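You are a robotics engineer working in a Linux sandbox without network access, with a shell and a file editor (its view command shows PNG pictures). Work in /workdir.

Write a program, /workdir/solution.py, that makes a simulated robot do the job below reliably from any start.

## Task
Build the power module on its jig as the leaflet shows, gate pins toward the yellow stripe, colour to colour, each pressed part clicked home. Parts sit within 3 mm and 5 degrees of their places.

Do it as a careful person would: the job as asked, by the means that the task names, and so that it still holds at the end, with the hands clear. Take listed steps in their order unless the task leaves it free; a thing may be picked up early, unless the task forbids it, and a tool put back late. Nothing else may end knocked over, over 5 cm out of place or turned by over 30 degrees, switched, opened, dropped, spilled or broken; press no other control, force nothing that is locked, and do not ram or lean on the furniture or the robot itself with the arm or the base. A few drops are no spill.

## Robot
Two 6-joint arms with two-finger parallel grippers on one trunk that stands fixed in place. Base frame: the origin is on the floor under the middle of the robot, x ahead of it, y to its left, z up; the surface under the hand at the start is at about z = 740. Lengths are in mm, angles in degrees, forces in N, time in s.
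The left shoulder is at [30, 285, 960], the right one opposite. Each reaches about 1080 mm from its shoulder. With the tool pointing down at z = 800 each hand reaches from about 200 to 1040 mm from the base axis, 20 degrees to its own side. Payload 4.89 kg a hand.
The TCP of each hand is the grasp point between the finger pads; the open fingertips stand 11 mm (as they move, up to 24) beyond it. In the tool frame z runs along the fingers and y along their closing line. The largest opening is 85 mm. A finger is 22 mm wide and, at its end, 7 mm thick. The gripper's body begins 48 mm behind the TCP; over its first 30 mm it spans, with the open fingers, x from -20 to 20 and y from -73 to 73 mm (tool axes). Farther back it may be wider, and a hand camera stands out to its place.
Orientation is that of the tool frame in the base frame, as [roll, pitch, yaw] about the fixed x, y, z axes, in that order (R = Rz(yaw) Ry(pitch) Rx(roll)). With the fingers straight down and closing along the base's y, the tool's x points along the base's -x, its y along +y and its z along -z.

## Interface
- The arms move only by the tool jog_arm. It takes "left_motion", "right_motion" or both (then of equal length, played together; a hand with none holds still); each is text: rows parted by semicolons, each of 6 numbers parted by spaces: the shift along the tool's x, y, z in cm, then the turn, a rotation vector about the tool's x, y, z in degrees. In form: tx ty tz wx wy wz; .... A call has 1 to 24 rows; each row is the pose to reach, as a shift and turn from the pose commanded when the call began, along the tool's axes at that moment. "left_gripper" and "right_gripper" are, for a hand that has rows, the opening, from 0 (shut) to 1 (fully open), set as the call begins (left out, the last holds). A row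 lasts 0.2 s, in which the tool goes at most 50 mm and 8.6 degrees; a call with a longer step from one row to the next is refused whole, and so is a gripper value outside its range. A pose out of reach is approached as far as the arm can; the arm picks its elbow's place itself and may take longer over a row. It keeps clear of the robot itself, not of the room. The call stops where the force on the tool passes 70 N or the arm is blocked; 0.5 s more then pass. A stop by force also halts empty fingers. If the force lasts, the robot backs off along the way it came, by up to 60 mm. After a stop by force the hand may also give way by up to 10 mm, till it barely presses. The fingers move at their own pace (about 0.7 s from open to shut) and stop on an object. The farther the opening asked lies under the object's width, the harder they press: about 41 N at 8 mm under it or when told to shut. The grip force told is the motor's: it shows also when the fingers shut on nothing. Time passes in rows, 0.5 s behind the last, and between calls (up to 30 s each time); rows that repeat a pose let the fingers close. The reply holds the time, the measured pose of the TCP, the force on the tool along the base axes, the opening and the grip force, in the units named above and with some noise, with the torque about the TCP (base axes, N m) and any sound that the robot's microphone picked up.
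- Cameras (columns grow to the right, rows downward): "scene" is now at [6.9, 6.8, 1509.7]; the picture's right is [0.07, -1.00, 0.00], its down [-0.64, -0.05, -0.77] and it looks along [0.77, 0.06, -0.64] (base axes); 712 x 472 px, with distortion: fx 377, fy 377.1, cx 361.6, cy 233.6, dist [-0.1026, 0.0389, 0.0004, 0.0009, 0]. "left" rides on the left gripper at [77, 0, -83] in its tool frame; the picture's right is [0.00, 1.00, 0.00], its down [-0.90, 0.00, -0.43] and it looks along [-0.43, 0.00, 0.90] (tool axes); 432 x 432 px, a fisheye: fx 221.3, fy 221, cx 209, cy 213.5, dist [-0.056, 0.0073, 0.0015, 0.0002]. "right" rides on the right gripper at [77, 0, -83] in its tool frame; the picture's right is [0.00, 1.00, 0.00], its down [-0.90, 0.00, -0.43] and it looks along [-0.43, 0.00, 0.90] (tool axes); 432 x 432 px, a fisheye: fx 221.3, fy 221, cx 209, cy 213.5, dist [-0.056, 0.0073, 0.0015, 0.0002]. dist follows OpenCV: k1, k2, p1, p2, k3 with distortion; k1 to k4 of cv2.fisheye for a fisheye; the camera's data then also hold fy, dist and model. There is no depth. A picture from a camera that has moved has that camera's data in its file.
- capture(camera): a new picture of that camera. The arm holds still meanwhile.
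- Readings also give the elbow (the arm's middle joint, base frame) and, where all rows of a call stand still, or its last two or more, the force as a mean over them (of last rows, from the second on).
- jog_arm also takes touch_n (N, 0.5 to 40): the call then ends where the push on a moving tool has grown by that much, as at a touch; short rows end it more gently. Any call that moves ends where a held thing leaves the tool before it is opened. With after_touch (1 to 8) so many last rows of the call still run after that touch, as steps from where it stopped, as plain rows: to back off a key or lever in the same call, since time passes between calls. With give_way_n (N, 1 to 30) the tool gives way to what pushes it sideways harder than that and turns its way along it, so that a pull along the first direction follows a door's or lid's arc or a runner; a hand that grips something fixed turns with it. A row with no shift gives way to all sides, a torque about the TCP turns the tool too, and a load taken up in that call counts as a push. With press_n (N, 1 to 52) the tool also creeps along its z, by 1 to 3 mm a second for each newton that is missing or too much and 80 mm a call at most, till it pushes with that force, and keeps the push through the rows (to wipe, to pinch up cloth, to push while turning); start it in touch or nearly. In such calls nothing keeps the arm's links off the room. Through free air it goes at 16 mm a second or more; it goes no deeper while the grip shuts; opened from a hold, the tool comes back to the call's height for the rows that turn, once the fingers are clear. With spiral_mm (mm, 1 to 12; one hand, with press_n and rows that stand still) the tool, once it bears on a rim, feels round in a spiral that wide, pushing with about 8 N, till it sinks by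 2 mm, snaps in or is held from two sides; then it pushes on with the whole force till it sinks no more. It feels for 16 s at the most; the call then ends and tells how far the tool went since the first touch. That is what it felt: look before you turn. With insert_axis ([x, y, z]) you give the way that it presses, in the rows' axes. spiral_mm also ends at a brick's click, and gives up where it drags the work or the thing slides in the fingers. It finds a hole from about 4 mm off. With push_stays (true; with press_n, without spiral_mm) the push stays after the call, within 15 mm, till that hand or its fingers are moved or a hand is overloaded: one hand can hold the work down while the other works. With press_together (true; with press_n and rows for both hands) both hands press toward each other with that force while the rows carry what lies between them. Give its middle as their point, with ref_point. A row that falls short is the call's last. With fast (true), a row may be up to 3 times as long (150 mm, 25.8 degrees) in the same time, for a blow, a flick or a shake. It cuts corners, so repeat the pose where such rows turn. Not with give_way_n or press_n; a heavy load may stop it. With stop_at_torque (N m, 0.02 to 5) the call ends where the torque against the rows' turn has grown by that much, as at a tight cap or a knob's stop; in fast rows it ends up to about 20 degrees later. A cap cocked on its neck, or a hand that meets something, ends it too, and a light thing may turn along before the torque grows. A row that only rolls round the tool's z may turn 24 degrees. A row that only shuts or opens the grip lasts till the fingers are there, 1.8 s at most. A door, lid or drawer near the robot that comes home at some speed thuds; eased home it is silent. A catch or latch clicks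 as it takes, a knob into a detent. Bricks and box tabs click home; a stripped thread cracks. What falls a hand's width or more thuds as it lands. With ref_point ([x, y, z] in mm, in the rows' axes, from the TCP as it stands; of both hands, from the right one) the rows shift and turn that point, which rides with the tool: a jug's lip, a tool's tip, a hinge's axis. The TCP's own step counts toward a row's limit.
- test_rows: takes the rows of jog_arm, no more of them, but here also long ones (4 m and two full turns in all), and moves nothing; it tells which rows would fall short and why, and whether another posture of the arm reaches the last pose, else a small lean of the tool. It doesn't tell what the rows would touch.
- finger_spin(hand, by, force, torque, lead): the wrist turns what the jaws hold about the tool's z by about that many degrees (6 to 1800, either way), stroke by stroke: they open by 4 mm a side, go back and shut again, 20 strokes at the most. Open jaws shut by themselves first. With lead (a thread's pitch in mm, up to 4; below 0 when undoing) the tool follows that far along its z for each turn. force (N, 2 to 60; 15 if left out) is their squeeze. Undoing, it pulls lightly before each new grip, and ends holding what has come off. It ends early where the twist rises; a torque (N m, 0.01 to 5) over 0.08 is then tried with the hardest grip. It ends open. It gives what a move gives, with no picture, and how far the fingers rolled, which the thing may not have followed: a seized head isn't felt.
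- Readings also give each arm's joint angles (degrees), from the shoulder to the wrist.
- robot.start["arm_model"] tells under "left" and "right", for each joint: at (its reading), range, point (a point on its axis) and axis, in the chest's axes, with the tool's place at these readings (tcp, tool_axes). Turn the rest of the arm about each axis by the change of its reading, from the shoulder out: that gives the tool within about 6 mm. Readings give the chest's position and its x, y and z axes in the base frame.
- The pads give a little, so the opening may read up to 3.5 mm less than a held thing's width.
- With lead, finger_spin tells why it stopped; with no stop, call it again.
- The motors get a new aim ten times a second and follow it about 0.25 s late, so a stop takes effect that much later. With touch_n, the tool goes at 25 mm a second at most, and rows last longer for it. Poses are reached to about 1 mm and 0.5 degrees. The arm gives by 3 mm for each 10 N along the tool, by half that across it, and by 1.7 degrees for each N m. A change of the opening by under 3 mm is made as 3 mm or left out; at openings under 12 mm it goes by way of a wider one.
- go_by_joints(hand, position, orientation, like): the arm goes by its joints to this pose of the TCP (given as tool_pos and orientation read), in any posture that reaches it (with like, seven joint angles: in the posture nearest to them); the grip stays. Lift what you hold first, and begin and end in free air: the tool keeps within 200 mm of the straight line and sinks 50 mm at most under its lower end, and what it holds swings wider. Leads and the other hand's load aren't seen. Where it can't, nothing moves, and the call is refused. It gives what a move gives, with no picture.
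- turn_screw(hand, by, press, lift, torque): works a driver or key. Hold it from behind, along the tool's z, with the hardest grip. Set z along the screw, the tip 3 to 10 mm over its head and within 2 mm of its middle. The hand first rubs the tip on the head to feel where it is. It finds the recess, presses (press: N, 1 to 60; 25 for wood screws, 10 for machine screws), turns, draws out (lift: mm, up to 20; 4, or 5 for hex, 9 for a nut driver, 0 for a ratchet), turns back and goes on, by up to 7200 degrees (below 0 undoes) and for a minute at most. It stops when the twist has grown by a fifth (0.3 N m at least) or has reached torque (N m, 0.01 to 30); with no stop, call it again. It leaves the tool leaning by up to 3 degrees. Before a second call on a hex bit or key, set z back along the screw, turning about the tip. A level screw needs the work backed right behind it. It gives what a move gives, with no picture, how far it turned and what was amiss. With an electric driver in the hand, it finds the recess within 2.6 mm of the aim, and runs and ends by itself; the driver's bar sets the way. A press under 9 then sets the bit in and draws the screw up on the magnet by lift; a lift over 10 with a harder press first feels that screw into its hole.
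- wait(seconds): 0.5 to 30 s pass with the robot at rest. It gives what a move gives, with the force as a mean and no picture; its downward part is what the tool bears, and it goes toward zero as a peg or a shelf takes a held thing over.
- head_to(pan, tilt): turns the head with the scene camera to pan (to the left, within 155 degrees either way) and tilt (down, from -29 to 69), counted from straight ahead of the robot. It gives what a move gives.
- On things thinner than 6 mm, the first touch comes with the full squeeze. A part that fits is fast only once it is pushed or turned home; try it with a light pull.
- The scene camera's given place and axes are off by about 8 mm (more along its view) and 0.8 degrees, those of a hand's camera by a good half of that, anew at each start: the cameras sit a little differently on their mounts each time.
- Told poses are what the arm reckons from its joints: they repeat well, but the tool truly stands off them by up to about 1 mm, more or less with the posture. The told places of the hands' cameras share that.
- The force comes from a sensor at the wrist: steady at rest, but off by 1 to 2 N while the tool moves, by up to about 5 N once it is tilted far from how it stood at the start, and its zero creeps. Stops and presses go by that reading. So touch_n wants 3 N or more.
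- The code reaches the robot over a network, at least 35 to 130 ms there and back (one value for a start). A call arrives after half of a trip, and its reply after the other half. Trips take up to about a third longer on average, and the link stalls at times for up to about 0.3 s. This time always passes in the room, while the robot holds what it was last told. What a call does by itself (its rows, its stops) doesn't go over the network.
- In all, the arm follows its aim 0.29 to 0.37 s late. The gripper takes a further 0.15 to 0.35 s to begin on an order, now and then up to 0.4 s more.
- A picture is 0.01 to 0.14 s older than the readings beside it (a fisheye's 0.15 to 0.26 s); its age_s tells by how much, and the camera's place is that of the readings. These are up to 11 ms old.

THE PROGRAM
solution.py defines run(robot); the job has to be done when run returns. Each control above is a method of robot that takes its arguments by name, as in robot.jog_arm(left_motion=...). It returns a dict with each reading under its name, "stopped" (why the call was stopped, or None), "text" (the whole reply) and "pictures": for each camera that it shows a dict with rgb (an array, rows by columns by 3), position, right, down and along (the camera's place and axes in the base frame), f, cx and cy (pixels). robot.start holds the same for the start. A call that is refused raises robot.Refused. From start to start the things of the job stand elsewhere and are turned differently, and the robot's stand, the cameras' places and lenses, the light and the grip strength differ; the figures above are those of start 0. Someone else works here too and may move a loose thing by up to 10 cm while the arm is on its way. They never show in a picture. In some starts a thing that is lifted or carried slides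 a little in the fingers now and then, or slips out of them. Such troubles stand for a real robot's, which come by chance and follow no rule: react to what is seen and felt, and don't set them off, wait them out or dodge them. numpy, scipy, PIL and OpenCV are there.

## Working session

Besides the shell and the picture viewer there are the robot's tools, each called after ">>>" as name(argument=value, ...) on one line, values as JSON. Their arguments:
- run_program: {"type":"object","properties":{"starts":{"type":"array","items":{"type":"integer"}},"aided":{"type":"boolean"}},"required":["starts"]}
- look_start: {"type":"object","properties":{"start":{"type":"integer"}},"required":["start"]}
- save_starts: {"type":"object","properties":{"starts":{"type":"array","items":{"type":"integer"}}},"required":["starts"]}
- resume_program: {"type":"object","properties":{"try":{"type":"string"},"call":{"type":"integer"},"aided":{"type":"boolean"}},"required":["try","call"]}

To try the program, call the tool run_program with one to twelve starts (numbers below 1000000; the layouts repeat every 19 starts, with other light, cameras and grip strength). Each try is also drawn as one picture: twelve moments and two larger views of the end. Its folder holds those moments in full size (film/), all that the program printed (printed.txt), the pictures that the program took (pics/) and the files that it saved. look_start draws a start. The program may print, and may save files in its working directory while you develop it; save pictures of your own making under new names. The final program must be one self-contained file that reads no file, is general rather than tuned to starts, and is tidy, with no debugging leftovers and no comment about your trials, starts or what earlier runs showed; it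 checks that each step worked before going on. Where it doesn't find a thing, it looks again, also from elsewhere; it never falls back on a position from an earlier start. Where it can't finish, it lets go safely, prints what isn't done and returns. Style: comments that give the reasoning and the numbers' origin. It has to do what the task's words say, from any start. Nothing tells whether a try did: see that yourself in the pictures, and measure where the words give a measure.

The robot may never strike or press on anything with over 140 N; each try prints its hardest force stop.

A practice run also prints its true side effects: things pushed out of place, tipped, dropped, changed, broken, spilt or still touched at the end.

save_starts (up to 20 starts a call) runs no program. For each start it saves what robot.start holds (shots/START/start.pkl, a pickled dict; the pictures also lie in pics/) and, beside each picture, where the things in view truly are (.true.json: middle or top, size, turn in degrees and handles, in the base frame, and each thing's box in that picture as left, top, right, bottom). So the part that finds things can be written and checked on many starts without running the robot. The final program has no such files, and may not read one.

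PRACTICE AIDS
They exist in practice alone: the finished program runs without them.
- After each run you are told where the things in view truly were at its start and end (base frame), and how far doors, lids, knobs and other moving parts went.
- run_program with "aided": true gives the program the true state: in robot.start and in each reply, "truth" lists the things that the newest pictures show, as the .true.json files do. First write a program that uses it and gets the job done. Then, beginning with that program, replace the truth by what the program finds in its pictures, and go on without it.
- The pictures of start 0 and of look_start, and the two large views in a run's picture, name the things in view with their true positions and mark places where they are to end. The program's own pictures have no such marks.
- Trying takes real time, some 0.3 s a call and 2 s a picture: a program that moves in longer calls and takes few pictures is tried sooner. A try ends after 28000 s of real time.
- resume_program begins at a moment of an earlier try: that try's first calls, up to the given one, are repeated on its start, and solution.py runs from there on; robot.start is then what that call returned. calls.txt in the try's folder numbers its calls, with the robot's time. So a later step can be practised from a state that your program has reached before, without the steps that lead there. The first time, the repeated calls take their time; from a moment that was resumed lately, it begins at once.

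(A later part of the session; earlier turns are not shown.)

```bash
cd /workdir; cat src/g_scene.py src/h_plan.py
```

```text
# ---------------------------------------------------------------------------------------------- the bench

def plain_block(T, length, width, height):
    return Body(Shape([box(0, 0, length, width, 0, height, None)], spacing=1e4), T)


def easel_block(x, y, yaw, width):
    """The leaflet on its stand, from the middle of its lower edge.  It leans back by 28 degrees; 24 are assumed."""
    return plain_block(shift(x, y, BENCH_Z) @ turn(Z, yaw) @ turn(Y, 24) @ shift(20, 0, 0), 40, width, 360)


def overlap(a, b):
    """Whether the middle of either body lies over the other."""
    return any(cv2.pointPolygonTest(cv2.convexHull(apply(p.T, p.shape.corners)[:, :2].astype(np.float32)),
                                    tuple(q.middle[:2]), True) > -2 for p, q in ((a, b), (b, a)))


class Scene:
    """What is known to stand on the bench."""

    def __init__(self):
        # Until they are seen, the bench and the leaflet are taken to bound the strip that the arms can work in.
        self.outline = np.array([(630, -520), (1000, -520), (1000, 620), (630, 620)], np.float32)
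        self.easel = easel_block(1000, 0, 0, 1600)
        self.module = []            # the jig and the parts seated on it
        self.loose = []             # parts that are still to be fitted
        self.props = []             # the blocks that the flat parts lay on
        self.strays = []            # whatever else was seen

    @property
    def bodies(self):
        return self.module + self.loose + self.props

    def obstacles(self, without=None):
        return Blocks(block_rows([b for b in self.bodies + self.strays + [self.easel] if b is not without]))

    def missing(self, kind):
        return kind.count - sum(body.shape is kind for body in self.module + self.loose)

    def inside(self, point):
        """How far a point lies inside the bench's outline."""
        return cv2.pointPolygonTest(self.outline, tuple(map(float, point[:2])), True)

    def fits(self, body, obstacles):
        """Whether a part could be set down there, clear of the rest and of the bench's edges."""
        own = Blocks(block_rows([body]))
        return gaps(own.middles[None], own.axes[None], own.halves, own.radii, obstacles)[0] > 6 \
            and min(self.inside(corner) for corner in apply(body.T, body.shape.solids[0].corners)) > 15

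    def balanced(self, view, held=()):
        return view.balance(self.bodies + [self.easel, *held], (self.outline.min(0), self.outline.max(0)))

    def flat(self, view, middle, reach, step, hiding=()):
        """A flattened view of the bench alone, without the module and the furniture."""
        flat = Flat(view, middle, reach, step, [self.easel, *self.module, *self.props, *hiding])
        on_bench = np.zeros_like(flat.valid)
        cv2.fillConvexPoly(on_bench, np.round((self.outline - flat.low) / step).astype(np.int32), 1)
        flat.valid *= on_bench
        return flat

    def chart(self, views):
        """Find the bench's outline and the leaflet from where the views show bare bench."""
        step, middle, reach = 4.0, np.array([900.0, 0.0]), 900
        seen = bare = False
        for view in views:
            flat = Flat(view, middle, reach, step)
            near = (flat.valid > 0) & (np.linalg.norm(flat.points[..., :2] - view.eye[:2], axis=-1) < 270)
            seen = seen | near
            bare = bare | (near & (cv2.erode((flat.misfit('bench') < 2).astype(np.uint8), np.ones((3, 3))) > 0))
        _, labels, stats, _ = cv2.connectedComponentsWithStats(bare.astype(np.uint8), connectivity=4)
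        bare = labels == 1 + stats[1:, 4].argmax()
        bench = flat.points[bare, :2]
        centre, size, angle = cv2.minAreaRect(bench.astype(np.float32))
        self.outline = cv2.boxPoints((centre, (size[0] + 16, size[1] + 16), angle))     # with its white rim
        # The leaflet is what is left beyond the jig when all that is narrower than 70 mm has been rubbed out.
        covered = seen & ~bare & (flat.points[..., 0] > self.module[0].middle[0] + 70) \
            & (flat.points[..., 1] > bench[:, 1].min() + 20) & (flat.points[..., 1] < bench[:, 1].max() - 20)
        covered = cv2.morphologyEx(covered.astype(np.uint8), cv2.MORPH_OPEN, np.ones((17, 17)))
        count, labels, stats, _ = cv2.connectedComponentsWithStats(covered)
        if count > 1:
            leaflet = labels == 1 + stats[1:, 4].argmax()
            rows = np.flatnonzero(leaflet.any(1))
            y, x = flat.points[rows, 0, 1], flat.points[0, leaflet[rows].argmax(1), 0] + step
            slope = np.median((x[25:] - x[:-25]) / (y[25:] - y[:-25])) if len(y) > 25 else 0.0
            offset = np.median(x - slope * y)
            ends = y[np.abs(x - slope * y - offset) < 14][[0, -1]]
            self.easel = easel_block(offset + slope * ends.mean(), ends.mean(), -math.degrees(math.atan(slope)),
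                                     np.ptp(ends) + 30)

    def recognise(self, views, middles, reach):
        """Add the missing parts that the views show around their middles, the large ones first."""
        for large in (True, False):
            kinds = [kind for kind in KINDS if kind.large == large and self.missing(kind) > 0]
            flats = [self.flat(view, middle, reach + 90 * large, (view.eye[2] - BENCH_Z) / 230 * (1 + large), self.loose)
                     for view, middle in zip(views, middles)] if kinds else []
            for kind in kinds:
                seeds = [(flat, seed) for flat in flats for seed in flat.seeds(kind)]
                candidates = []
                for flat, seed in sorted(seeds, key=lambda pair: np.linalg.norm(pair[1] - pair[0].view.eye[:2])):
                    if not any(rivals[0][1] > 0.55 and np.linalg.norm(
                            flat.cells(apply(rivals[0][2], kind.middle)) * flat.step + flat.low - seed) < kind.radius
                               for rivals, _ in candidates):
                        candidates.append((flat.match(kind, seed), flat.view))
                for rivals, view in sorted(candidates, key=lambda pair: -pair[0][0][1]):
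                    body = Body(kind, rivals[0][2])
                    if rivals[0][1] > 0.4 and self.missing(kind) > 0 and not any(overlap(body, b) for b in self.loose):
                        self.loose.append(self.closest_fit(kind, rivals, view))
                        for flat in flats:
                            flat.hide(self.loose[-1])

    def closest_fit(self, kind, rivals, view):
        """Of the poses that fill the part's outline about equally, the one whose edges and marks fit best."""
        def judged(area, T):
            body = Body(kind, T)
            body.T, quality = fit(body, [view], self.bodies, FLAT)
            dbg('  rival', kind.name, area / rivals[0][0], quality, shading(body, view), body.middle, heading_of(body.T), body.T[2, :3])
            return 2 * area / rivals[0][0] + quality + 0.25 * shading(body, view), body

        return max((judged(area, T) for area, _, T in rivals[:4] if area > 0.8 * rivals[0][0]), key=lambda r: r[0])[1]

    def update(self, view, middle, reach):
        """Take in a view: parts near its middle are found anew, parts that are gone are dropped, the rest is noted."""
        step = (view.eye[2] - BENCH_Z) / 230
        flat = self.flat(view, middle, reach + 40, step)
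        for body in list(self.loose):
            near = np.linalg.norm(body.middle[:2] - middle[:2]) < (25 if body.shape.large else 60)
            if flat.in_sight(body) > 0.55 and (near or flat.likeness(body) < 0.2):
                self.loose.remove(body)
        self.recognise([view], [middle], reach)
        self.strays = [stray for stray in self.strays
                       if flat.in_sight(stray) < 0.5 and not any(overlap(stray, body) for body in self.loose)]
        for body in self.loose:
            flat.hide(body)
        odd = cv2.morphologyEx((flat.misfit('bench') > 3.5).astype(np.uint8) * flat.valid, cv2.MORPH_OPEN,
                               np.ones((round(6 / step),) * 2))
        for contour in cv2.findContours(odd, cv2.RETR_EXTERNAL, cv2.CHAIN_APPROX_SIMPLE)[0]:
            (x, y), (length, width), angle = cv2.minAreaRect((contour * step + flat.low).astype(np.float32))
            if length * width > 60 and self.inside((x, y)) > 12:
                dbg('stray', x, y, length, width)
                self.strays.append(plain_block(shift(x, y, BENCH_Z) @ turn(Z, angle), length + 2, width + 2, 38))

# ---------------------------------------------------------------------------------------------- planning

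STEEPEST = 61.0                 # the hand leans no further than this: its wrist would meet the bench
LEAST_GAP = 1.0


class Seat:
    """A part's place in the module: over the jig's or the frame's origin, whichever is its `base`."""

    def __init__(self, kind, base, x, y, z, entry, floor, press):
        self.kind, self.base, self.offset = kind, base, shift(x, y, z)
        self.entry = entry          # how far above its place the part can first touch the module
        self.floor = floor          # the fingertips stay above this height of the part
        self.press = press          # the push that takes it home; 0 if it only lies there


def floor_of(T, spare):
    """The bench as a plane in a part's own frame, `spare` higher: the normal, and the level along it."""
    return (*T[2, :3].round(3), round(BENCH_Z - T[2, 3] + spare, 1))


@functools.lru_cache(maxsize=400)
def grasps(kind, grip, floors, steepest):
    """Tool poses, in the part's frame, that take it by a grip and keep the fingertips above each floor.

    The closing line stays level.  Only for a plate, which has no other grip to offer when it lies far away,
    may it slope.  Returns the poses and their merits, the best first.
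    """
    normals, levels = np.array(floors)[:, :3], np.array(floors)[:, 3]
    poses, merits = [], []
    slopes_ = (0, -6, 6, -12, 12, -18, 18) if kind.large and min(steepest) > 45 else (0,)
    for angle, slope in itertools.product(np.arange(-60, 61, 7.5), slopes_):
        along = apply(turn(grip.line, angle), -unit(normals[0] - grip.line * (normals[0] @ grip.line)))
        leans = np.degrees(np.arccos(np.clip(-normals @ along, -1, 1)))
        if np.abs(normals @ grip.line).max() > 0.1 or np.any(leans > steepest):
            continue
        across = np.cross(grip.line, along)
        u, v = grip.face @ along, grip.face @ across
        lag = grip.width / 2 * abs(math.sin(math.radians(slope)))       # one fingertip is behind the other
        for offset in grip.offsets:
            corners = grip.middle + np.outer((offset - 11, offset + 11), across)
            deepest = min(np.min((levels - corners @ normals.T) / (normals @ along)) - 1.5 * lag,
                          u[np.abs(v - offset) <= 11].max(initial=-99) + 4 + lag,
                          np.min((kind.corners - grip.middle) @ along) + 34 + 99 * kind.large)
            for depth in (deepest, deepest - 4):
                held = (np.abs(v - offset) <= 11) & (u < depth - lag) & (u > depth - 36)
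                share = held.sum() / min(len(u), 130)
                if share > 0.2:
                    merit = 3 * min(share, 0.7) - 0.08 * abs(offset if kind.large else v[held].mean()) ** 0.9 \
                        - 0.02 * abs(offset) - 0.1 * (deepest - depth) - np.sum(leans ** 2) / 3000 - 0.15 * abs(slope)
                    T = pose(np.c_[across, grip.line, along], grip.middle + offset * across) @ turn(X, slope) \
                        @ shift(0, 0, depth - fingertip(grip.width))
                    poses += [T, T @ turn(Z, 180)]
                    merits += [merit] * 2
    order = np.argsort(merits, kind='stable')[::-1]
    return np.array(poses).reshape(-1, 4, 4)[order], np.array(merits)[order]


class Move:
    """One pick and place: `grasp` is the tool in the part's frame, `target` where the part is to go."""

    def __init__(self, hand, grip, spare, grasp, target, merit, final=False):
        self.hand, self.grip, self.grasp, self.target, self.merit, self.final = hand, grip, grasp, target, merit, final
        self.opening = opening_for(grip, spare)


def opening_for(grip, spare):
    """An opening that leaves `spare` on either side.  Under 12 mm the fingers would go by way of a wider one."""
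    return max(14.0, grip.width + 2 * spare)


class Planner:
    """Finds the first of the fewest moves that bring a loose part into its seat.

    The last move takes the part from above, so that the push goes straight along the fingers.  The moves
    before it set the part down on a free spot: nearer, turned, upright, or within the other hand's reach.
    """

    def __init__(self, scene, hands, part, seat, target):
        self.scene, self.hands, self.part, self.kind, self.seat = scene, hands, part, part.shape, seat
        self.targets = [target @ turn(Z, angle) for angle in self.kind.turns]
        self.obstacles = scene.obstacles(without=part)
        self.known = {}

    def comfort(self, hand, poses, openings, load=None):
        """A merit for the room around each pose; minus infinity where the hand cannot go there and leave."""
        gap = hand.room(poses, self.obstacles, openings, load)[0]
        leeway = np.minimum(hand.posture(poses)[1], hand.posture(raised(poses, 55))[1] + 3)
        return np.where((gap > LEAST_GAP) & (leeway > 5), -1.2 / np.clip(gap, 1, 12) - 4 / np.clip(leeway, 5, 25), -np.inf)

    def picks(self, hand, grip, T, poses, merits, count):
        """The best grasps that can be taken at pose T: (grasps, merits, spare room beside the pads)."""
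        for spare in (4.5, 2.5):
            total = merits + self.comfort(hand, T @ poses, (grip.width, opening_for(grip, spare))) + 0.2 * spare
            best = [i for i in np.argsort(-total)[:count] if np.isfinite(total[i])]
            if best:
                return poses[best], total[best], spare
        return poses[:0], merits[:0], 0

    def seatings(self, floor):
        """For each hand and grip, the grasps that fit at the seat.  The hand leans only if it has to."""
        if floor not in self.known:
            for steepest in (1, 16, 31):
                self.known[floor] = found = []
                for hand, grip, target in itertools.product(self.hands, self.kind.grips, self.targets):
                    poses, merits = grasps(self.kind, grip, (floor, (0, 0, 1, self.seat.floor)), (steepest,) * 2)
                    if len(poses) and not grip.for_carrying:
                        merits = merits + self.comfort(hand, target @ poses, (grip.width, opening_for(grip, 2.5)))
                        # The camera should hang over the module, not beyond its end.
                        eyes = apply(inverse(self.scene.module[0].T), (target @ poses @ hand.mount)[:, :3, 3])
                        merits -= np.maximum(np.abs(eyes[:, 0]) - 90, 0) / 60
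                        fits = np.isfinite(merits)
                        if fits.any():
                            found.append((hand, grip, target, poses[fits], merits[fits]))
                if found:
                    break
        return self.known[floor]

    def insertion(self, T):
        if T[2, 2] < 0.9:
            return None
        moves = []
        for hand, grip, target, poses, merits in self.seatings(floor_of(T, 0.7)):
            poses, merits, spare = self.picks(hand, grip, T, poses, merits, 1)
            moves += [Move(hand, grip, spare, grasp, target, merit, True) for grasp, merit in zip(poses, merits)]
        return max(moves, key=lambda move: move.merit, default=None)

    def spots(self):
        """Free places on the bench, roomy ones near the way from the part to the module first."""
        points = np.array([(x, y, BENCH_Z) for x in range(640, 941, 12) for y in range(-520, 621, 12)])
        local = np.einsum('fij,nfi->nfj', self.obstacles.axes, points[:, None] - self.obstacles.middles)
        free = np.linalg.norm(local - np.clip(local, -self.obstacles.halves, self.obstacles.halves), axis=-1).min(1)
        edge = np.array([self.scene.inside(point) for point in points])
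        way = np.linalg.norm(points - self.part.middle, axis=1) + np.linalg.norm(points - self.targets[0][:3, 3], axis=1)
        merit = np.minimum(free, self.kind.radius + 45) + np.minimum(edge, 90) / 3 - way / 20 \
            - np.maximum(points[:, 0] - 760, 0) / 8
        merit[(free < min(self.kind.radius, 30) + 8) | (edge < 45)] = -np.inf
        chosen = []
        while len(chosen) < 12 and np.isfinite(merit.max()):
            chosen.append(points[merit.argmax()])
            merit[np.linalg.norm(points - chosen[-1], axis=1) < 55] = -np.inf
        return chosen

    def transfers(self, T, spot, rest):
        """The best move from pose T to each of a dozen ways of resting on a spot."""
        targets = np.array([self.kind.resting(rest, *spot[:2], yaw) for yaw in range(0, 360, 30)])
        free = np.array([self.scene.fits(Body(self.kind, target), self.obstacles) for target in targets])
        best = {}
        for hand, grip in itertools.product(self.hands, self.kind.grips):
            key = (hand, grip, T.tobytes(), rest.tobytes())
                floors = (floor_of(T, 0.7), floor_of(targets[0], 1.2 - 9 * (T[2, 3] > BENCH_Z + 8 and self.kind.large)))
                self.known[key] = self.picks(hand, grip, T, *grasps(self.kind, grip, floors, (STEEPEST,) * 2), 40)
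            poses, merits, spare = self.known[key]
            if len(poses) and free.any():
                placed = (targets[free][:, None] @ poses).reshape(-1, 4, 4)
                total = merits + self.comfort(hand, placed, (grip.width, opening_for(grip, 3))).reshape(-1, len(poses))
                total -= hand.effort(placed, T @ poses[0]).reshape(total.shape) / 500 + 0.5 * grip.for_carrying
                for index, row in zip(np.flatnonzero(free), total):
                    if np.isfinite(row.max()) and (index not in best or row.max() > best[index].merit):
                        best[index] = Move(hand, grip, spare, poses[row.argmax()], targets[index], row.max())
        return list(best.values())

    def first_move(self, T, stops, spots):
        """The best first move from pose T if the part is set down `stops` times, with the merit of the whole way."""
        key = (T.tobytes(), stops)
            self.known[key] = self.insertion(T) if stops == 0 else None
            lying = pose(turn(Z, -heading_of(T))[:3, :3] @ T[:3, :3])
            rests = [UPRIGHT] if stops == 1 else [lying if T[2, 2] > -0.9 else ON_FRONT]
            for spot, rest in itertools.product(spots if stops else [], rests):
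                moves = []
                for move in self.transfers(T, spot, rest):
                    after = self.first_move(move.target, stops - 1, [spot] + self.spots[:4])
                    if after:
                        move.merit += after.merit - 0.3 * (after.hand is not move.hand)
                        moves.append(move)
                if moves:
                    self.known[key] = max(moves, key=lambda move: move.merit)
                    break

    def plan(self):
        for stops in range(4):
            move = self.first_move(self.part.T, stops, self.spots if stops else [])
            if move:
                dbg('plan', self.kind.name, 'stops', stops, move.hand.side, 'w', move.grip.width, 'lean', lean_of(self.part.T @ move.grasp),
                    lean_of(move.target @ move.grasp), 'to', move.target[:3, 3], 'merit', move.merit)
                return move
        return None
```

```bash
cd /workdir; cat src/i_job.py dev/m2.py dev/recorder.py dev/replay.py dev/lib.py
```

```text
# ---------------------------------------------------------------------------------------------- the job

# The leaflet's steps in their order.
SEATS = ([Seat(BASEPLATE, JIG, 0, 0, BED_Z, 22, -4, 0), Seat(FRAME, JIG, 0, 0, FRAME_Z, 17, 1, 0)]
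         + [Seat(BUSHING, JIG, *POSTS[i], FLANGE_Z - 8, 14, 9.5, 30) for i in (0, 3, 1, 2)]
         + [Seat(SUBSTRATE, FRAME, x, BAY_Y, 0, 18, 21, 0) for x in BAYS]
         + [Seat(kind, FRAME, x, BAY_Y, 6, 12, 14, 30) for kind, x in zip(TERMINALS, (-TERMINAL_X, TERMINAL_X))]
         + [Seat(HEADER, FRAME, x, HEADER_Y, 6, 12, 13.5, 30) for x in BAYS]
         + [Seat(LID, FRAME, 0, LID_Y, 18, 19, 1.2, 30)]
         + [Seat(kind, FRAME, x, BAY_Y + LUG_Y, 24, 13, 7, 30) for kind, x in zip(COVERS, BAYS)]
         + [Seat(BAR, FRAME, 0, HEADER_Y, 25, 7, 3, 30)])


class Builder:
    def __init__(self, robot):
        self.hands = [Hand(robot, 'left'), Hand(robot, 'right')]
        self.scene = Scene()

    # Looking

    def park(self, hand):
        rest = shift(520, hand.sign * 620, 960) @ POINTING_DOWN
        if distance(hand.T, rest) > 20:
            hand.travel(rest, self.scene.obstacles())

    def use(self, hand):
        """Only one arm is over the bench at a time."""
        for other in self.hands:
            if other is not hand:
                self.park(other)

    def look(self, hand):
        view = hand.view(*hand.photograph())
        return self.scene.balanced(view, [Body(hand.load.shape, hand.T @ hand.load.T)] if hand.load else [])

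    def hover(self, hand, point, reach, opening=20.0, bound_for=None):
        """Bring a camera over a point, as steeply as the arm can, and turned to suit the pose that comes next."""
        self.use(hand)
        obstacles = self.scene.obstacles()
        for slant in range(0, 49, 8):
            poses = hand.sight_poses(np.r_[point[:2], BENCH_Z], reach + slant, slant)
            gap, lowest = hand.room(poses, obstacles, (opening,))
            poses = poses[(gap > 10) & (lowest > TRAVEL_HEIGHT + 2)]
            if len(poses) > 3:
                effort = hand.effort(poses) + (0 if bound_for is None else 1.5 * hand.effort(poses, bound_for))
                return hand.travel(poses[np.argmin(effort)], obstacles, opening)
        raise Setback('the %s hand cannot look at %s' % (hand.side, np.round(point[:2])))

    def sweep(self, stagger=0):
        """Pictures of the whole strip of bench that the arms can reach.  Each shows some 180 mm around."""
        shots = []
        for hand, columns in zip(self.hands, ((50, 300, 550), (-450, -200))):
            for x, y in [(735, y) for y in columns] + [(955, y) for y in columns[::-1]]:
                self.hover(hand, (x, y + stagger), 285)
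                shots.append((hand, hand.photograph()))
        return shots

    def get_bearings(self):
        """Find the jig, calibrate both cameras on it, and chart the bench with all parts."""
        scene, shots = self.scene, self.sweep()
        scene.module = [Body(JIG, find_jig([scene.balanced(hand.view(*shot)) for hand, shot in shots]))]
        for hand in self.hands[::-1]:
            self.use(hand)
            views = []
            for goal in calibration_poses(hand, scene.module[0].T, scene.obstacles()):
                hand.travel(goal, scene.obstacles())
                views.append(self.look(hand))
            scene.module[0].T = calibrate(hand, views, scene.module[0].T)
        views = [scene.balanced(hand.view(*shot)) for hand, shot in shots]
        scene.chart(views)
        scene.recognise(views, [view.eye for view in views], 200)

    # Moving a part

    def base_of(self, seat):
        return next(body for body in self.scene.module if body.shape is seat.base)

    def plan(self, part, seat):
        return Planner(self.scene, self.hands, part, seat, self.base_of(seat).T @ seat.offset).plan()

    def inspect(self, part, move):
        """Look at a part from close above; returns it as it is found there, and the view."""
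        kind = part.shape
        self.hover(move.hand, part.middle, 190 if kind.large else 162, move.opening, part.T @ move.grasp)
        view = self.look(move.hand)
        self.scene.update(view, part.middle, 75)
        found = [body for body in self.scene.loose if body.shape is kind and
                 np.linalg.norm(body.middle - part.middle) < 30]
        if not found:
            raise Setback('the %s is no longer where it was' % kind.name)
        return min(found, key=lambda body: np.linalg.norm(body.middle - part.middle)), view

    def above(self, hand, goal, opening):
        """The pose straight over `goal` at which the hand and its load are at the height for travelling."""
        lowest = hand.room(goal[None], self.scene.obstacles(), (opening,), hand.load, -90)[1][0]
        return raised(goal, max(0, TRAVEL_HEIGHT + 2 - lowest))

    def pick(self, part, move, top_view):
        hand, scene, kind = move.hand, self.scene, part.shape
        hand.travel(self.above(hand, part.T @ move.grasp, move.grip.width), scene.obstacles(), move.opening)
        view = self.look(hand)
        views = [top_view, view] if (view.eye[2] - BENCH_Z) > 0.5 * np.linalg.norm(view.eye - part.middle) else [top_view]
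        T, quality = fit(part, views, scene.bodies, LEVEL if len(views) > 1 else FLAT)
        dbg('hover fit', len(views), quality, Body(kind, T).middle, 'moved', Body(kind, T).middle - part.middle, heading_of(T) - heading_of(part.T))
        part.T = T
        goal = part.T @ move.grasp
        hand.feel(raised(goal, 12))
        touched = hand.feel(goal)
        dbg('at grasp', touched, (inverse(goal) @ hand.T)[:3, 3], rotation_vector(inverse(goal) @ hand.T))
        if distance(hand.T, goal) > 3:
            raise Setback('a finger met something on its way to the %s' % kind.name)
        hand.grip(0)
        view = self.look(hand)
        T, quality = fit(part, [view], scene.bodies, FLAT)
        dbg('gripped', hand.opening, 'force', hand.force, quality, 'shift in tool', (inverse(hand.T) @ T)[:3, 3] - inverse(move.grasp)[:3, 3],
            rotation_vector(inverse(hand.T) @ T @ move.grasp))
        if not move.grip.width - 4.5 < hand.opening < move.grip.width + 1.5:
            hand.grip(move.opening)
            raise Setback('the fingers did not close on the %s as they should' % kind.name)
        hand.load = Body(kind, inverse(hand.T) @ (T if len(views) > 1 else part.T))
        if len(views) == 1:
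            hand.load.T = centred(hand.load.T, move)
        scene.loose.remove(part)
        if part.T[2, 3] > BENCH_Z + 8 and kind.large:
            scene.props.append(plain_block(raised(part.T, BENCH_Z - part.T[2, 3]), *(kind.high - kind.low)[:2], 12))

    def set_down(self, move):
        hand, scene = move.hand, self.scene
        goal = move.target @ inverse(hand.load.T)
        hand.travel(self.above(hand, goal, hand.opening), scene.obstacles())
        hand.feel(raised(goal, 8))
        touched = hand.feel(raised(goal, -3), 3)
        dbg('set down', touched, hand.T[2, 3] - goal[2, 3], hand.force)
        hand.grip(opening_for(move.grip, 3))
        scene.loose.append(Body(hand.load.shape, move.target))
        hand.load = None
        return scene.loose[-1]

    def fit_part(self, seat):
        for _ in range(8):
            try:
                parts = [body for body in self.scene.loose if body.shape is seat.kind]
                part, move = next((part, move) for part in sorted(parts, key=lambda body: -body.T[2, 2].round())
                                  for move in [self.plan(part, seat)] if move)
                hand = None
                while hand is not move.hand:
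                    hand = move.hand
                    part, view = self.inspect(part, move)
                    move = self.plan(part, seat)
                self.pick(part, move, view)
                if move.final:
                    return self.insert(move, seat)
                self.set_down(move)
            except Setback as setback:
                print(setback)
        raise Setback('gave up')


def centred(T, move):
    """A held part's pose in the tool's frame, once the pads have drawn it to their middle and squared it."""
    line = apply(pose(T[:3, :3]), move.grip.line)
    line *= np.sign(line[1])
    middle = apply(T, move.grip.middle)
    return nudged(T, np.r_[0, -middle[1], 0, np.degrees(np.cross(line, Y))], middle)
def extra(r): return [l for l in r['text'].split('\n') if not l.startswith(('time','left_','right_','chest','head pan','left joints','right joints'))]
def insert(self, move, seat):
    hand, scene, kind = move.hand, self.scene, seat.kind
    base = self.base_of(seat)
    over = raised(move.target, seat.entry + 6) @ inverse(hand.load.T)
    hand.travel(over, scene.obstacles())
    dbg('over err', (inverse(over) @ hand.T)[:3, 3], rotation_vector(inverse(over) @ hand.T))
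    hand.settle(over)
    dbg('settled', (inverse(over) @ hand.T)[:3, 3], rotation_vector(inverse(over) @ hand.T))
    view = self.look(hand)
    held = Body(kind, hand.T @ hand.load.T)
    B, q1 = fit(base, [view], scene.bodies + [held], LEVEL)
    T, q2 = fit(held, [view], scene.bodies, (3, 3, 0, 0, 0, 3 * kind.large), hand.T[:3, :3])
    dbg('base', q1, B[:3, 3] - base.T[:3, 3], heading_of(B) - heading_of(base.T), 'load', q2, (inverse(hand.T) @ T)[:3, 3] - hand.load.T[:3, 3], heading_of(T) - heading_of(held.T))
    if kind.large: hand.load.T = inverse(hand.T) @ T
    else: hand.load.T = centred(hand.load.T, move)
    target = B @ inverse(base.T) @ move.target
    goal = target @ inverse(hand.load.T)
    def st(tag, r=None):
        P = inverse(target) @ hand.T @ hand.load.T
        dbg('  ', tag, P[:3, 3], rotation_vector(P), 'F', hand.force, 'o', hand.opening, extra(r) if r else '')
    hand.go(raised(goal, seat.entry + 3), rest=1); st('aim')
    hand.settle(raised(goal, seat.entry + 3)); st('aim2')
    touched = hand.feel(raised(goal, -8)); st('feel %s' % touched)
    self.look(hand)
    h = hand.T[2, 3] - goal[2, 3]
    if h > seat.entry - 2.5 or (not seat.press and h > 2):
        st('spiral', hand.jog([hand.T] * 3, press_n=10, spiral_mm=3))
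    for f in ((12, 25, 40) if seat.press else (6,)):
        st('press %d' % f, hand.jog([hand.T] * 8, press_n=f))
    self.look(hand)
    hand.grip(opening_for(move.grip, 2.5)); st('open')
    placed = Body(kind, target); hand.load = None
    scene.module.append(placed)
    hand.go(raised(hand.T, 30), rest=1)
    v1 = self.look(hand)
    self.hover(hand, placed.middle, 165 + 30 * kind.large)
    v2 = self.look(hand)
    B, q1 = fit(base, [v1, v2], scene.bodies, LEVEL)
    placed.T = B @ inverse(base.T) @ move.target
    T, q2 = fit(placed, [v1, v2], scene.bodies, (3, 3, 5, 0, 0, 3))
    P = inverse(placed.T) @ T
    dbg('RESULT', kind.name, q1, q2, P[:3, 3], rotation_vector(P))
    placed.T = move.target @ P if kind.large else move.target
Builder.insert = insert
def snapshot(b, n):
    sc = b.scene; ref = lambda x: (KINDS.index(x.shape) if x.shape in KINDS else -1, x.T) if isinstance(x.shape, Kind) else (tuple(x.shape.high), x.T)
    _pk.dump(dict(n=n, call=len(_REC.log) - 1, hands=[(h.mounts, h.mount_error) for h in b.hands], outline=sc.outline,
        **{k: [ref(x) for x in getattr(sc, k)] for k in ('module', 'loose', 'props', 'strays')}, easel=ref(sc.easel)), open('snap%d.pkl' % n, 'wb'))
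def run(robot):
    b = Builder(robot); b.get_bearings()
    print('missing', [k.name for k in KINDS if b.scene.missing(k)])
    for n, seat in enumerate(SEATS[:LAST]):
        snapshot(b, n); dbg('=====', n, seat.kind.name)
        b.fit_part(seat)
    snapshot(b, LAST)
    for h in b.hands: b.park(h)
LAST = 6
import pickle as _pk, traceback as _tb, time as _time
class _Rec:
    def __init__(s, robot):
        s._r, s.start, s.Refused, s.log, s.t = robot, robot.start, robot.Refused, [], 0.0
        s.log.append(('start', {}, s._strip(robot.start)))
    def _strip(s, r):
        r = dict(r); r['pictures'] = {k: {a: b for a, b in p.items() if a != 'rgb'} for k, p in r.get('pictures', {}).items()}
        return r
    def __getattr__(s, name):
        def call(**kw):
            try: r = getattr(s._r, name)(**kw)
            except s._r.Refused as e:
                s.log.append((name, kw, {'refused': str(e)})); raise
            s.log.append((name, kw, s._strip(r))); s.t = r.get('time', s.t)
            return r
        return call
_inner = run
_REC = None
def dbg(*a):
    _DBG.append('[%d %.0fs] ' % (len(_REC.log) - 1, _REC.t) + ' '.join(str(np.round(x, 2)) if isinstance(x, (np.ndarray, float)) else str(x) for x in a))
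_DBG = []
_print = print
def print(*a):
    dbg('PRINT', *a); _print(*a)
def run(robot):
    global _REC
    np.set_printoptions(precision=2, suppress=True, linewidth=200)
    _REC = _Rec(robot); t0 = _time.process_time()
    try: _inner(_REC)
    except Exception: print('CRASH', _tb.format_exc()[-900:])
    finally:
        dbg('cpu', _time.process_time() - t0)
        _pk.dump(_REC.log, open('log.pkl', 'wb')); open('dbg.txt', 'w').write('\n'.join(_DBG) + '\n')
"""exec this after lib.py.  Fake(run_dir) replays a recorded run."""
class Done(BaseException): pass
class Fake:
    class Refused(Exception): pass
    def __init__(s,d,stop=None):
        s.d=d if d.startswith('/') else '/workdir/runs/'+d; s.log=pickle.load(open(s.d+'/log.pkl','rb')); s.i=0; s.stop=stop; fs=sorted((f for f in glob.glob(s.d+'/pics/*.png') if '/000_' not in f),key=lambda f:int(os.path.basename(f).split('_')[0])); s.file=dict(zip([i for i,l in enumerate(s.log) if l[0]=='capture'],fs)); s.start=s.reply(0)
    def reply(s,i):
        r=dict(s.log[i][2]); r['pictures']={k:dict(p,rgb=cv2.imread(s.file[i] if i else '%s/pics/000_%s.png'%(s.d,k))[...,::-1].copy()) for k,p in r.get('pictures',{}).items()}; return r
    def __getattr__(s,name):
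        def call(**kw):
            s.i+=1
            if s.i>=len(s.log) or (s.stop and s.i>s.stop): raise Done()
            if s.log[s.i][0]!=name: print('DIVERGED at',s.i,name,s.log[s.i][0]); raise Done()
            return s.reply(s.i)
        return call
VERB=[True]
def dbg(*a):
    if VERB[0]: print(*[np.round(x,2) if isinstance(x,(np.ndarray,float)) else x for x in a])
import glob,os,pickle,json,time,sys
for _f in sorted(glob.glob('/workdir/src/*.py')): exec(compile(open(_f).read(),_f,'exec'))
np.set_printoptions(precision=2,suppress=True,linewidth=170)
def loadpic(f):
    f=f[:-4] if f.endswith('.png') else f
    d=json.load(open(f+'.json')); d['rgb']=cv2.imread(f+'.png')[...,::-1].copy(); return d
def save(im,f='/tmp/a.png'): cv2.imwrite(f,np.ascontiguousarray(im[...,::-1]))
def grid(ims,n):
    h=max(i.shape[0] for i in ims); w=max(i.shape[1] for i in ims)
    G=np.zeros((h*((len(ims)+n-1)//n),w*n,3),np.uint8)
    for k,i in enumerate(ims): G[k//n*h:k//n*h+i.shape[0],k%n*w:k%n*w+i.shape[1]]=i
    return G
def u8(im): return np.ascontiguousarray(np.clip(im*105,0,255).astype(np.uint8))
def overlay(view,bodies,others=(),centre=None,half=None,size=400,text='',reach=1.5):
    px=view.project(apply(bodies[0].T,bodies[0].shape.corners))
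    c=(px.min(0)+px.max(0))/2 if centre is None else centre
    h=max(np.ptp(px,axis=0).max()*.7,25) if half is None else half
    k=size/2/h; M=np.array([[k,0,size/2-k*c[0]],[0,k,size/2-k*c[1]]])
    im=u8(cv2.warpAffine(view.image,M,(size,size),flags=cv2.INTER_CUBIC))
    for b in bodies:
        e=Edges(view,b,[o for o in list(others)+list(bodies) if o is not b],reach); p=view.project(apply(b.T,e.points))@M[:,:2].T+M[:,2]
        for q,w,er in zip(p,e.weights,e.errors(b.T)): cv2.circle(im,(int(q[0]*16),int(q[1]*16)),20,(0,255,0) if w>0 and abs(er)<1 else (255,0,255),-1,cv2.LINE_AA,4)
    cv2.putText(im,text,(3,15),0,.5,(255,255,0),1,cv2.LINE_AA); return im
def yaw_of(T):
    a=T[:3,0] if abs(T[2,0])<.7 else -T[:3,2]
    return math.degrees(math.atan2(a[1],a[0]))
def descr(b): return '%s %s yaw %.1f up %s'%(getattr(b.shape,'name','?'),b.middle.round(2),yaw_of(b.T),b.T[2,:3].round(2))
```

```bash
cd /workdir; grep -v '  rival' runs/010_start1/dbg.txt | cut -c1-260
```

```text
[38 62s] cal right [  1.01   6.92 -12.09] [-0.19  0.21  0.08] [820.16  -0.14 740.  ] slips [0.13 0.19 0.16]
[56 100s] cal left [1.74 1.52 7.38] [-0.19  0.29  0.28] [819.98   0.11 740.  ] slips [0.14 0.22 0.12]
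[56 100s] PRINT missing []
[56 100s] ===== 0 baseplate
[56 100s] plan baseplate stops 0 left w 52.0 lean 0.0 0.0 to [819.98   0.11 758.  ] merit 2.31
[59 131s] plan baseplate stops 0 left w 52.0 lean 0.0 0.0 to [819.98   0.11 758.  ] merit 2.31
[61 133s] hover fit 2 1.0 [917.51 310.92 753.08] moved [-0.04  0.32 -1.42] -0.02
[63 137s] at grasp False [-0.81 -0.23 -0.23] [0.1  0.   0.02]
[65 139s] gripped 51.8 force [-0.79  0.19  0.56] 1.0 shift in tool [ 0.76 -0.1   0.49] [ 0.07 -0.07 -0.04]
[68 147s] over err [ 0.2   0.11 -0.43] [ 0.27 -0.07 -0.26]
[72 152s] settled [-0.1  -0.39 -0.53] [-0.13  0.23  0.04]
[73 152s] base 1.0 [-0.16  0.11 -0.3 ] 0.07 load 0.92 [-0.13 -0.02  0.  ] -0.09
[74 153s]    aim [ 0.01 -0.16 24.43] [-0.13 -0.13  0.3 ] F [-0.3 -1.1 -4.3] o 51.8 
[77 156s]    aim2 [ 0.11  0.17 24.83] [-0.03 -0.13 -0.1 ] F [-0.3 -0.3 -4. ] o 51.8 
[78 159s]    feel True [ 0.61 -0.33 -1.17] [-0.03 -0.13 -0.1 ] F [-0.1 -0.1 -1. ] o 51.8 
[80 161s]    press 6 [ 0.61 -0.23 -1.17] [-0.03 -0.13 -0.1 ] F [-0.52 -0.18  1.25] o 51.8 []
[82 164s]    open [ 0.51 -0.33 -1.27] [-0.03 -0.13 -0.1 ] F [-0.2  -0.33  0.37] o 57.3 
[87 168s] RESULT baseplate 0.83 0.99 [ 0.41 -0.25 -0.59] [0.   0.   0.02]
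[87 168s] ===== 1 frame
[87 168s] plan frame stops 0 left w 59.0 lean 0.0 0.0 to [819.98   0.11 763.  ] merit 2.2
[89 170s] plan frame stops 0 left w 59.0 lean 0.0 0.0 to [819.98   0.11 763.  ] merit 2.2
[92 174s] hover fit 2 0.99 [750.98 203.86 748.2 ] moved [ 0.21 -0.06 -0.8 ] -0.01
[94 178s] at grasp False [ 0.72 -0.36  0.54] [ 0.4   0.1  -0.17]
[96 181s] gripped 58.9 force [-0.87  0.06  1.36] 0.86 shift in tool [-0.69 -0.46 -0.08] [-0.2  -0.08  0.32]
[99 187s] over err [-0.18  0.19 -0.53] [ 0.    0.02 -0.1 ]
[103 192s] settled [-0.07 -0.41 -0.43] [ 0.    0.02 -0.1 ]
[104 192s] base 0.97 [ 0.13 -0.18 -0.1 ] -0.07 load 0.75 [0.06 0.16 0.  ] 0.04
[105 193s]    aim [-0.57 -0.07 20.23] [-0.    0.02  0.21] F [-0.5  0.2 -0.6] o 58.9 
[109 198s]    aim2 [-0.37 -0.17 20.23] [-0.    0.02  0.21] F [-0.2  0.3 -0.5] o 58.9 
[110 200s]    feel True [ 0.73  0.03 -0.77] [-0.    0.02  0.21] F [ 0.2 -0.2  1.1] o 58.9 
[112 202s]    press 6 [ 0.83 -0.01 -0.87] [-0.1   0.02  0.21] F [-0.39 -0.04  4.02] o 58.9 []
[114 205s]    open [ 0.83 -0.07 -0.77] [-0.    0.02  0.21] F [-0.29 -0.26  0.32] o 64.3 
[119 209s] RESULT frame 0.84 0.93 [ 0.21  0.66 -1.54] [0.   0.   0.39]
[119 209s] ===== 2 bushing
[119 209s] plan bushing stops 2 left w 18.0 lean 0.0 0.0 to [764.5  180.21 746.9 ] merit 4.62
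[121 212s] plan bushing stops 2 left w 18.0 lean 0.0 0.0 to [764.5  180.21 746.9 ] merit 4.6
[123 218s] hover fit 2 0.61 [887.03 116.63 746.25] moved [-0.02  0.25 -0.65] -0.29
[125 222s] at grasp False [ 0.33  0.73 -0.43] [-0.1   0.   -0.07]
[127 223s] gripped 17.6 force [-0.26 -0.31  0.99] 0.64 shift in tool [-0.53 -0.44  0.54] [ 0.12  0.05 -0.15]
[129 227s] PRINT the left arm stopped on its way: stopped in row 4 (left hand): the held thing left the tool; the commanded pose is now the measured one
[129 227s] plan bushing stops 1 right w 13.8 lean 30.0 60.0 to [700. -64. 740.] merit 1.93
[132 234s] plan bushing stops 1 right w 13.8 lean 30.0 60.0 to [700. -64. 740.] merit 1.92
[134 238s] hover fit 2 0.7 [ 733.52 -103.38  746.5 ] moved [ 0.11  0.66 -0.4 ] 1.55
[136 243s] at grasp False [-0.1  -0.15 -0.34] [-0.09 -0.1   0.02]
[138 244s] gripped 14.1 force [-0.93  0.65 -0.19] 0.29 shift in tool [-0.75  1.63  0.7 ] [-3.01  0.02 -5.38]
[143 255s] set down True -0.63 [-1.7  0.7 -0.3]
[144 257s] plan bushing stops 0 left w 13.8 lean 0.0 0.0 to [836.02  88.11 766.  ] merit 2.15
[148 266s] plan bushing stops 0 left w 13.8 lean 0.0 0.0 to [836.02  88.11 766.  ] merit 2.15
[150 269s] hover fit 2 0.98 [701.61 -62.94 747.53] moved [ 0.12  0.07 -1.47] -8.5
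[152 273s] at grasp False [ 0.11 -0.44 -0.17] [-0.1  0.1 -0. ]
[154 274s] gripped 13.4 force [-0.07 -0.15  0.45] 0.62 shift in tool [-0.29 -0.09 -0.01] [ 0.02 -0.05 -8.55]
[157 278s] over err [0.5  0.32 0.38] [-0.09  0.25  0.13]
[161 283s] settled [1.02 0.44 0.78] [-0.19 -0.25 -0.38]
[162 283s] base 0.91 [ 0.   -1.08  0.07] -0.05 load 0.78 [ 0.03 -0.21  0.  ] 0.0
[163 284s]    aim [ 0.34  0.36 17.55] [-0.15  0.1  -0.2 ] F [-0.1 -0.6  0.4] o 13.4 
[167 289s]    aim2 [-0.68 -0.04 17.05] [-0.15  0.3  -0.4 ] F [ 0.  -0.3  0.1] o 13.4 
[168 291s]    feel True [-0.13 -0.14 10.05] [-0.15 -0.3  -0.3 ] F [0.4 0.2 0.9] o 13.4 
[170 293s]    press 12 [ 0.09 -0.24 10.05] [-0.15 -0.3   0.2 ] F [-2.5   1.07 10.99] o 13.4 []
[171 295s]    press 25 [ 0.01 -1.22 -2.24] [-0.45 -0.5   0.2 ] F [-3.96 -1.86 17.35] o 13.1 []
[172 298s]    press 40 [-0.05 -1.26 -4.75] [-0.35 -0.4   0.2 ] F [-8.86  1.02 36.  ] o 13.1 []
[174 300s]    open [-0.23 -1.26 -4.75] [-0.35 -0.1   0.2 ] F [ 0.18 -0.25  0.82] o 19.2 
[179 304s] RESULT bushing 0.91 0.79 [-0.16 -0.17 -2.54] [0.   0.   0.16]
[179 304s] ===== 3 bushing
[179 304s] plan bushing stops 2 left w 13.8 lean 15.0 15.0 to [704.5  -32.21 746.9 ] merit 4.85
[181 307s] plan bushing stops 2 left w 13.8 lean 15.0 15.0 to [704.5  -32.21 746.9 ] merit 4.85
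[183 313s] hover fit 2 0.72 [959.53 106.9  746.2 ] moved [ 0.14 -0.13 -0.7 ] 1.73
[185 317s] at grasp False [ 0.07  0.51 -0.73] [-0.37  0.1  -0.25]
[187 319s] gripped 14.1 force [ 0.18 -0.1   0.66] 0.38 shift in tool [-1.03  1.35  0.72] [ 3.74 -0.13 12.52]
[192 329s] set down True -0.63 [0.8 0.4 0.6]
[193 331s] plan bushing stops 1 right w 13.8 lean 45.0 45.0 to [700. 116. 740.] merit 2.83
[197 341s] plan bushing stops 1 right w 13.8 lean 45.0 45.0 to [700. 116. 740.] merit 2.83
[199 345s] hover fit 2 0.8 [707.52 102.32 746.6 ] moved [-0.08  0.19 -0.3 ] -0.05
[201 349s] at grasp False [-0.18  0.55  0.38] [ 0.19  0.2  -0.31]
[203 350s] gripped 14.1 force [ 0.1  -0.7   1.78] 0.34 shift in tool [-0.71 -0.4   0.87] [-0.43 -0.12  0.02]
[208 361s] set down True -1.16 [-0.8  1.2  1.8]
[209 363s] plan bushing stops 0 right w 13.8 lean 0.0 0.0 to [803.95 -87.88 766.  ] merit 2.15
[214 372s] stray 734.21 224.09 13.17 19.02
[214 372s] plan bushing stops 0 right w 13.8 lean 0.0 0.0 to [803.95 -87.88 766.  ] merit 2.15
[217 381s] hover fit 2 1.0 [701.05 115.28 748.32] moved [ 0.04  0.05 -0.68] -5.79
[219 385s] at grasp False [ 0.15 -0.33  0.01] [ 0.1  -0.1  -0.19]
[221 386s] gripped 13.4 force [-0.22  0.2   0.66] 0.31 shift in tool [-0.36 -0.32 -0.06] [-0.08  0.   -0.81]
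[224 391s] over err [0.43 0.01 0.63] [-0.18  0.1   0.16]
[228 395s] settled [ 0.43  0.1  -0.37] [-0.38 -0.2  -0.14]
[229 395s] base 0.89 [ 0.1  -0.01 -0.11] -0.04 load 0.54 [-0.09 -0.4  -0.  ] 0.0
[230 397s]    aim [-0.9  -0.5  16.57] [-0.2   0.2  -0.13] F [-0.4  0.   0.3] o 13.4 
[234 401s]    aim2 [ 0.28 -0.08 16.28] [ 0.   -0.1  -0.23] F [-0.1  0.1  0.4] o 13.4 
[235 403s]    feel True [-0.62  0.22 -2.02] [ 0.   -0.1  -0.23] F [ 0.  -0.1  2.3] o 13.4 
[237 406s]    press 12 [-0.1   0.12 -2.22] [ 0.   -0.3  -0.23] F [-2.2  -1.04 10.31] o 13.4 []
[238 408s]    press 25 [ 0.26  0.28 -4.12] [ 0.1  -0.4  -0.23] F [-4.17 -2.05 22.17] o 13.4 []
[239 410s]    press 40 [ 0.2   0.28 -4.22] [ 0.1  -0.3  -0.23] F [-7.79 -3.76 37.72] o 13.4 []
[241 413s]    open [ 0.68  0.32 -4.02] [ 0.   -0.1  -0.23] F [-0.22 -0.09  0.93] o 18.2 
[247 418s] RESULT bushing 0.94 0.7 [ 0.51  0.06 -2.27] [ 0.    0.   -0.08]
[247 418s] ===== 4 bushing
[247 418s] plan bushing stops 1 left w 13.8 lean 45.0 45.0 to [700. -40. 740.] merit 2.84
[250 426s] plan bushing stops 1 left w 13.8 lean 45.0 45.0 to [700. -40. 740.] merit 2.83
[252 430s] hover fit 2 0.78 [701.18 -38.87 746.54] moved [-0.69  0.24 -0.36] -0.47
[254 434s] at grasp False [-0.29 -0.06 -0.59] [-0.04 -0.2  -0.34]
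[256 436s] gripped 14.1 force [ 0.06 -1.84 -0.79] 0.48 shift in tool [-0.32 -0.89  1.6 ] [0.8  0.23 1.18]
[261 447s] set down False -2.13 [0.4 0.9 2.8]
[262 448s] plan bushing stops 0 left w 13.8 lean 0.0 0.0 to [804.02  88.12 766.  ] merit 2.15
[265 452s] plan bushing stops 0 left w 13.8 lean 0.0 0.0 to [804.02  88.12 766.  ] merit 2.15
[267 454s] hover fit 2 0.99 [698.98 -40.07 747.46] moved [-0.04  0.03 -1.54] -9.36
[269 458s] at grasp False [ 0.3   0.18 -0.35] [-0.3  -0.1  -0.22]
[271 459s] gripped 13.1 force [-0.6   0.25  0.47] 0.71 shift in tool [-0.39 -0.21  0.2 ] [  0.22   0.1  -19.  ]
[274 463s] over err [ 0.27 -0.55  0.1 ] [-0.37 -0.24 -0.12]
[278 468s] settled [-0.23  0.46 -0.1 ] [-0.37 -0.24 -0.12]
[279 468s] base 0.92 [-0.08  0.34 -0.25] -0.03 load 0.8 [-0.01  0.03  0.  ] 0.0
[280 470s]    aim [ 0.01 -0.17 15.95] [ 0.1 -0.  -0.1] F [-0.8  0.5 -0.3] o 13.1 
[284 474s]    aim2 [ 0.2   0.33 16.95] [ 0.1 -0.  -0.1] F [-0.9  0.1  0.2] o 13.1 
[285 476s]    feel True [ 0.2   0.23 -2.55] [ 0.1 -0.  -0.1] F [-0.6  0.   0.8] o 13.1 
[287 479s]    press 12 [ 0.46  0.07 -2.65] [-0.  -0.1 -0.1] F [-3.51  1.09 10.71] o 13.1 []
[288 481s]    press 25 [ 0.2   0.07 -4.65] [-0.  -0.  -0.1] F [-7.1   2.3  22.29] o 13.1 ['heard: snap']
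[289 484s]    press 40 [ 0.26  0.11 -4.64] [-0.1 -0.1 -0.1] F [-11.37   3.91  37.83] o 13.1 []
[291 486s]    open [ 0.5   0.07 -4.65] [-0.  -0.  -0.1] F [-0.46 -0.33  0.6 ] o 18.2 
[296 490s] RESULT bushing 0.99 0.85 [ 0.85 -0.2  -3.49] [ 0.    0.   -0.58]
[296 490s] ===== 5 bushing
[296 490s] PRINT CRASH Traceback (most recent call last):
  File "solution.py", line 1561, in run
    try: _inner(_REC)
         ~~~~~~^^^^^^
  File "solution.py", line 1527, in run
    b.fit_part(seat)
    ~~~~~~~~~~^^^^^^
  File "solution.py", line 1449, in fit_part
    part, move = next((part, move) for part in sorted(parts, key=lambda body: -body.T[2, 2].round())
                 ~~~~^^^^^^^^^^^^^^^^^^^^^^^^^^^^^^^^^^^^^^^^^^^^^^^^^^^^^^^^^^^^^^^^^^^^^^^^^^^^^^^
                      for move in [self.plan(part, seat)] if move)
                      ^^^^^^^^^^^^^^^^^^^^^^^^^^^^^^^^^^^^^^^^^^^^
StopIteration

[296 490s] cpu 46.18
```

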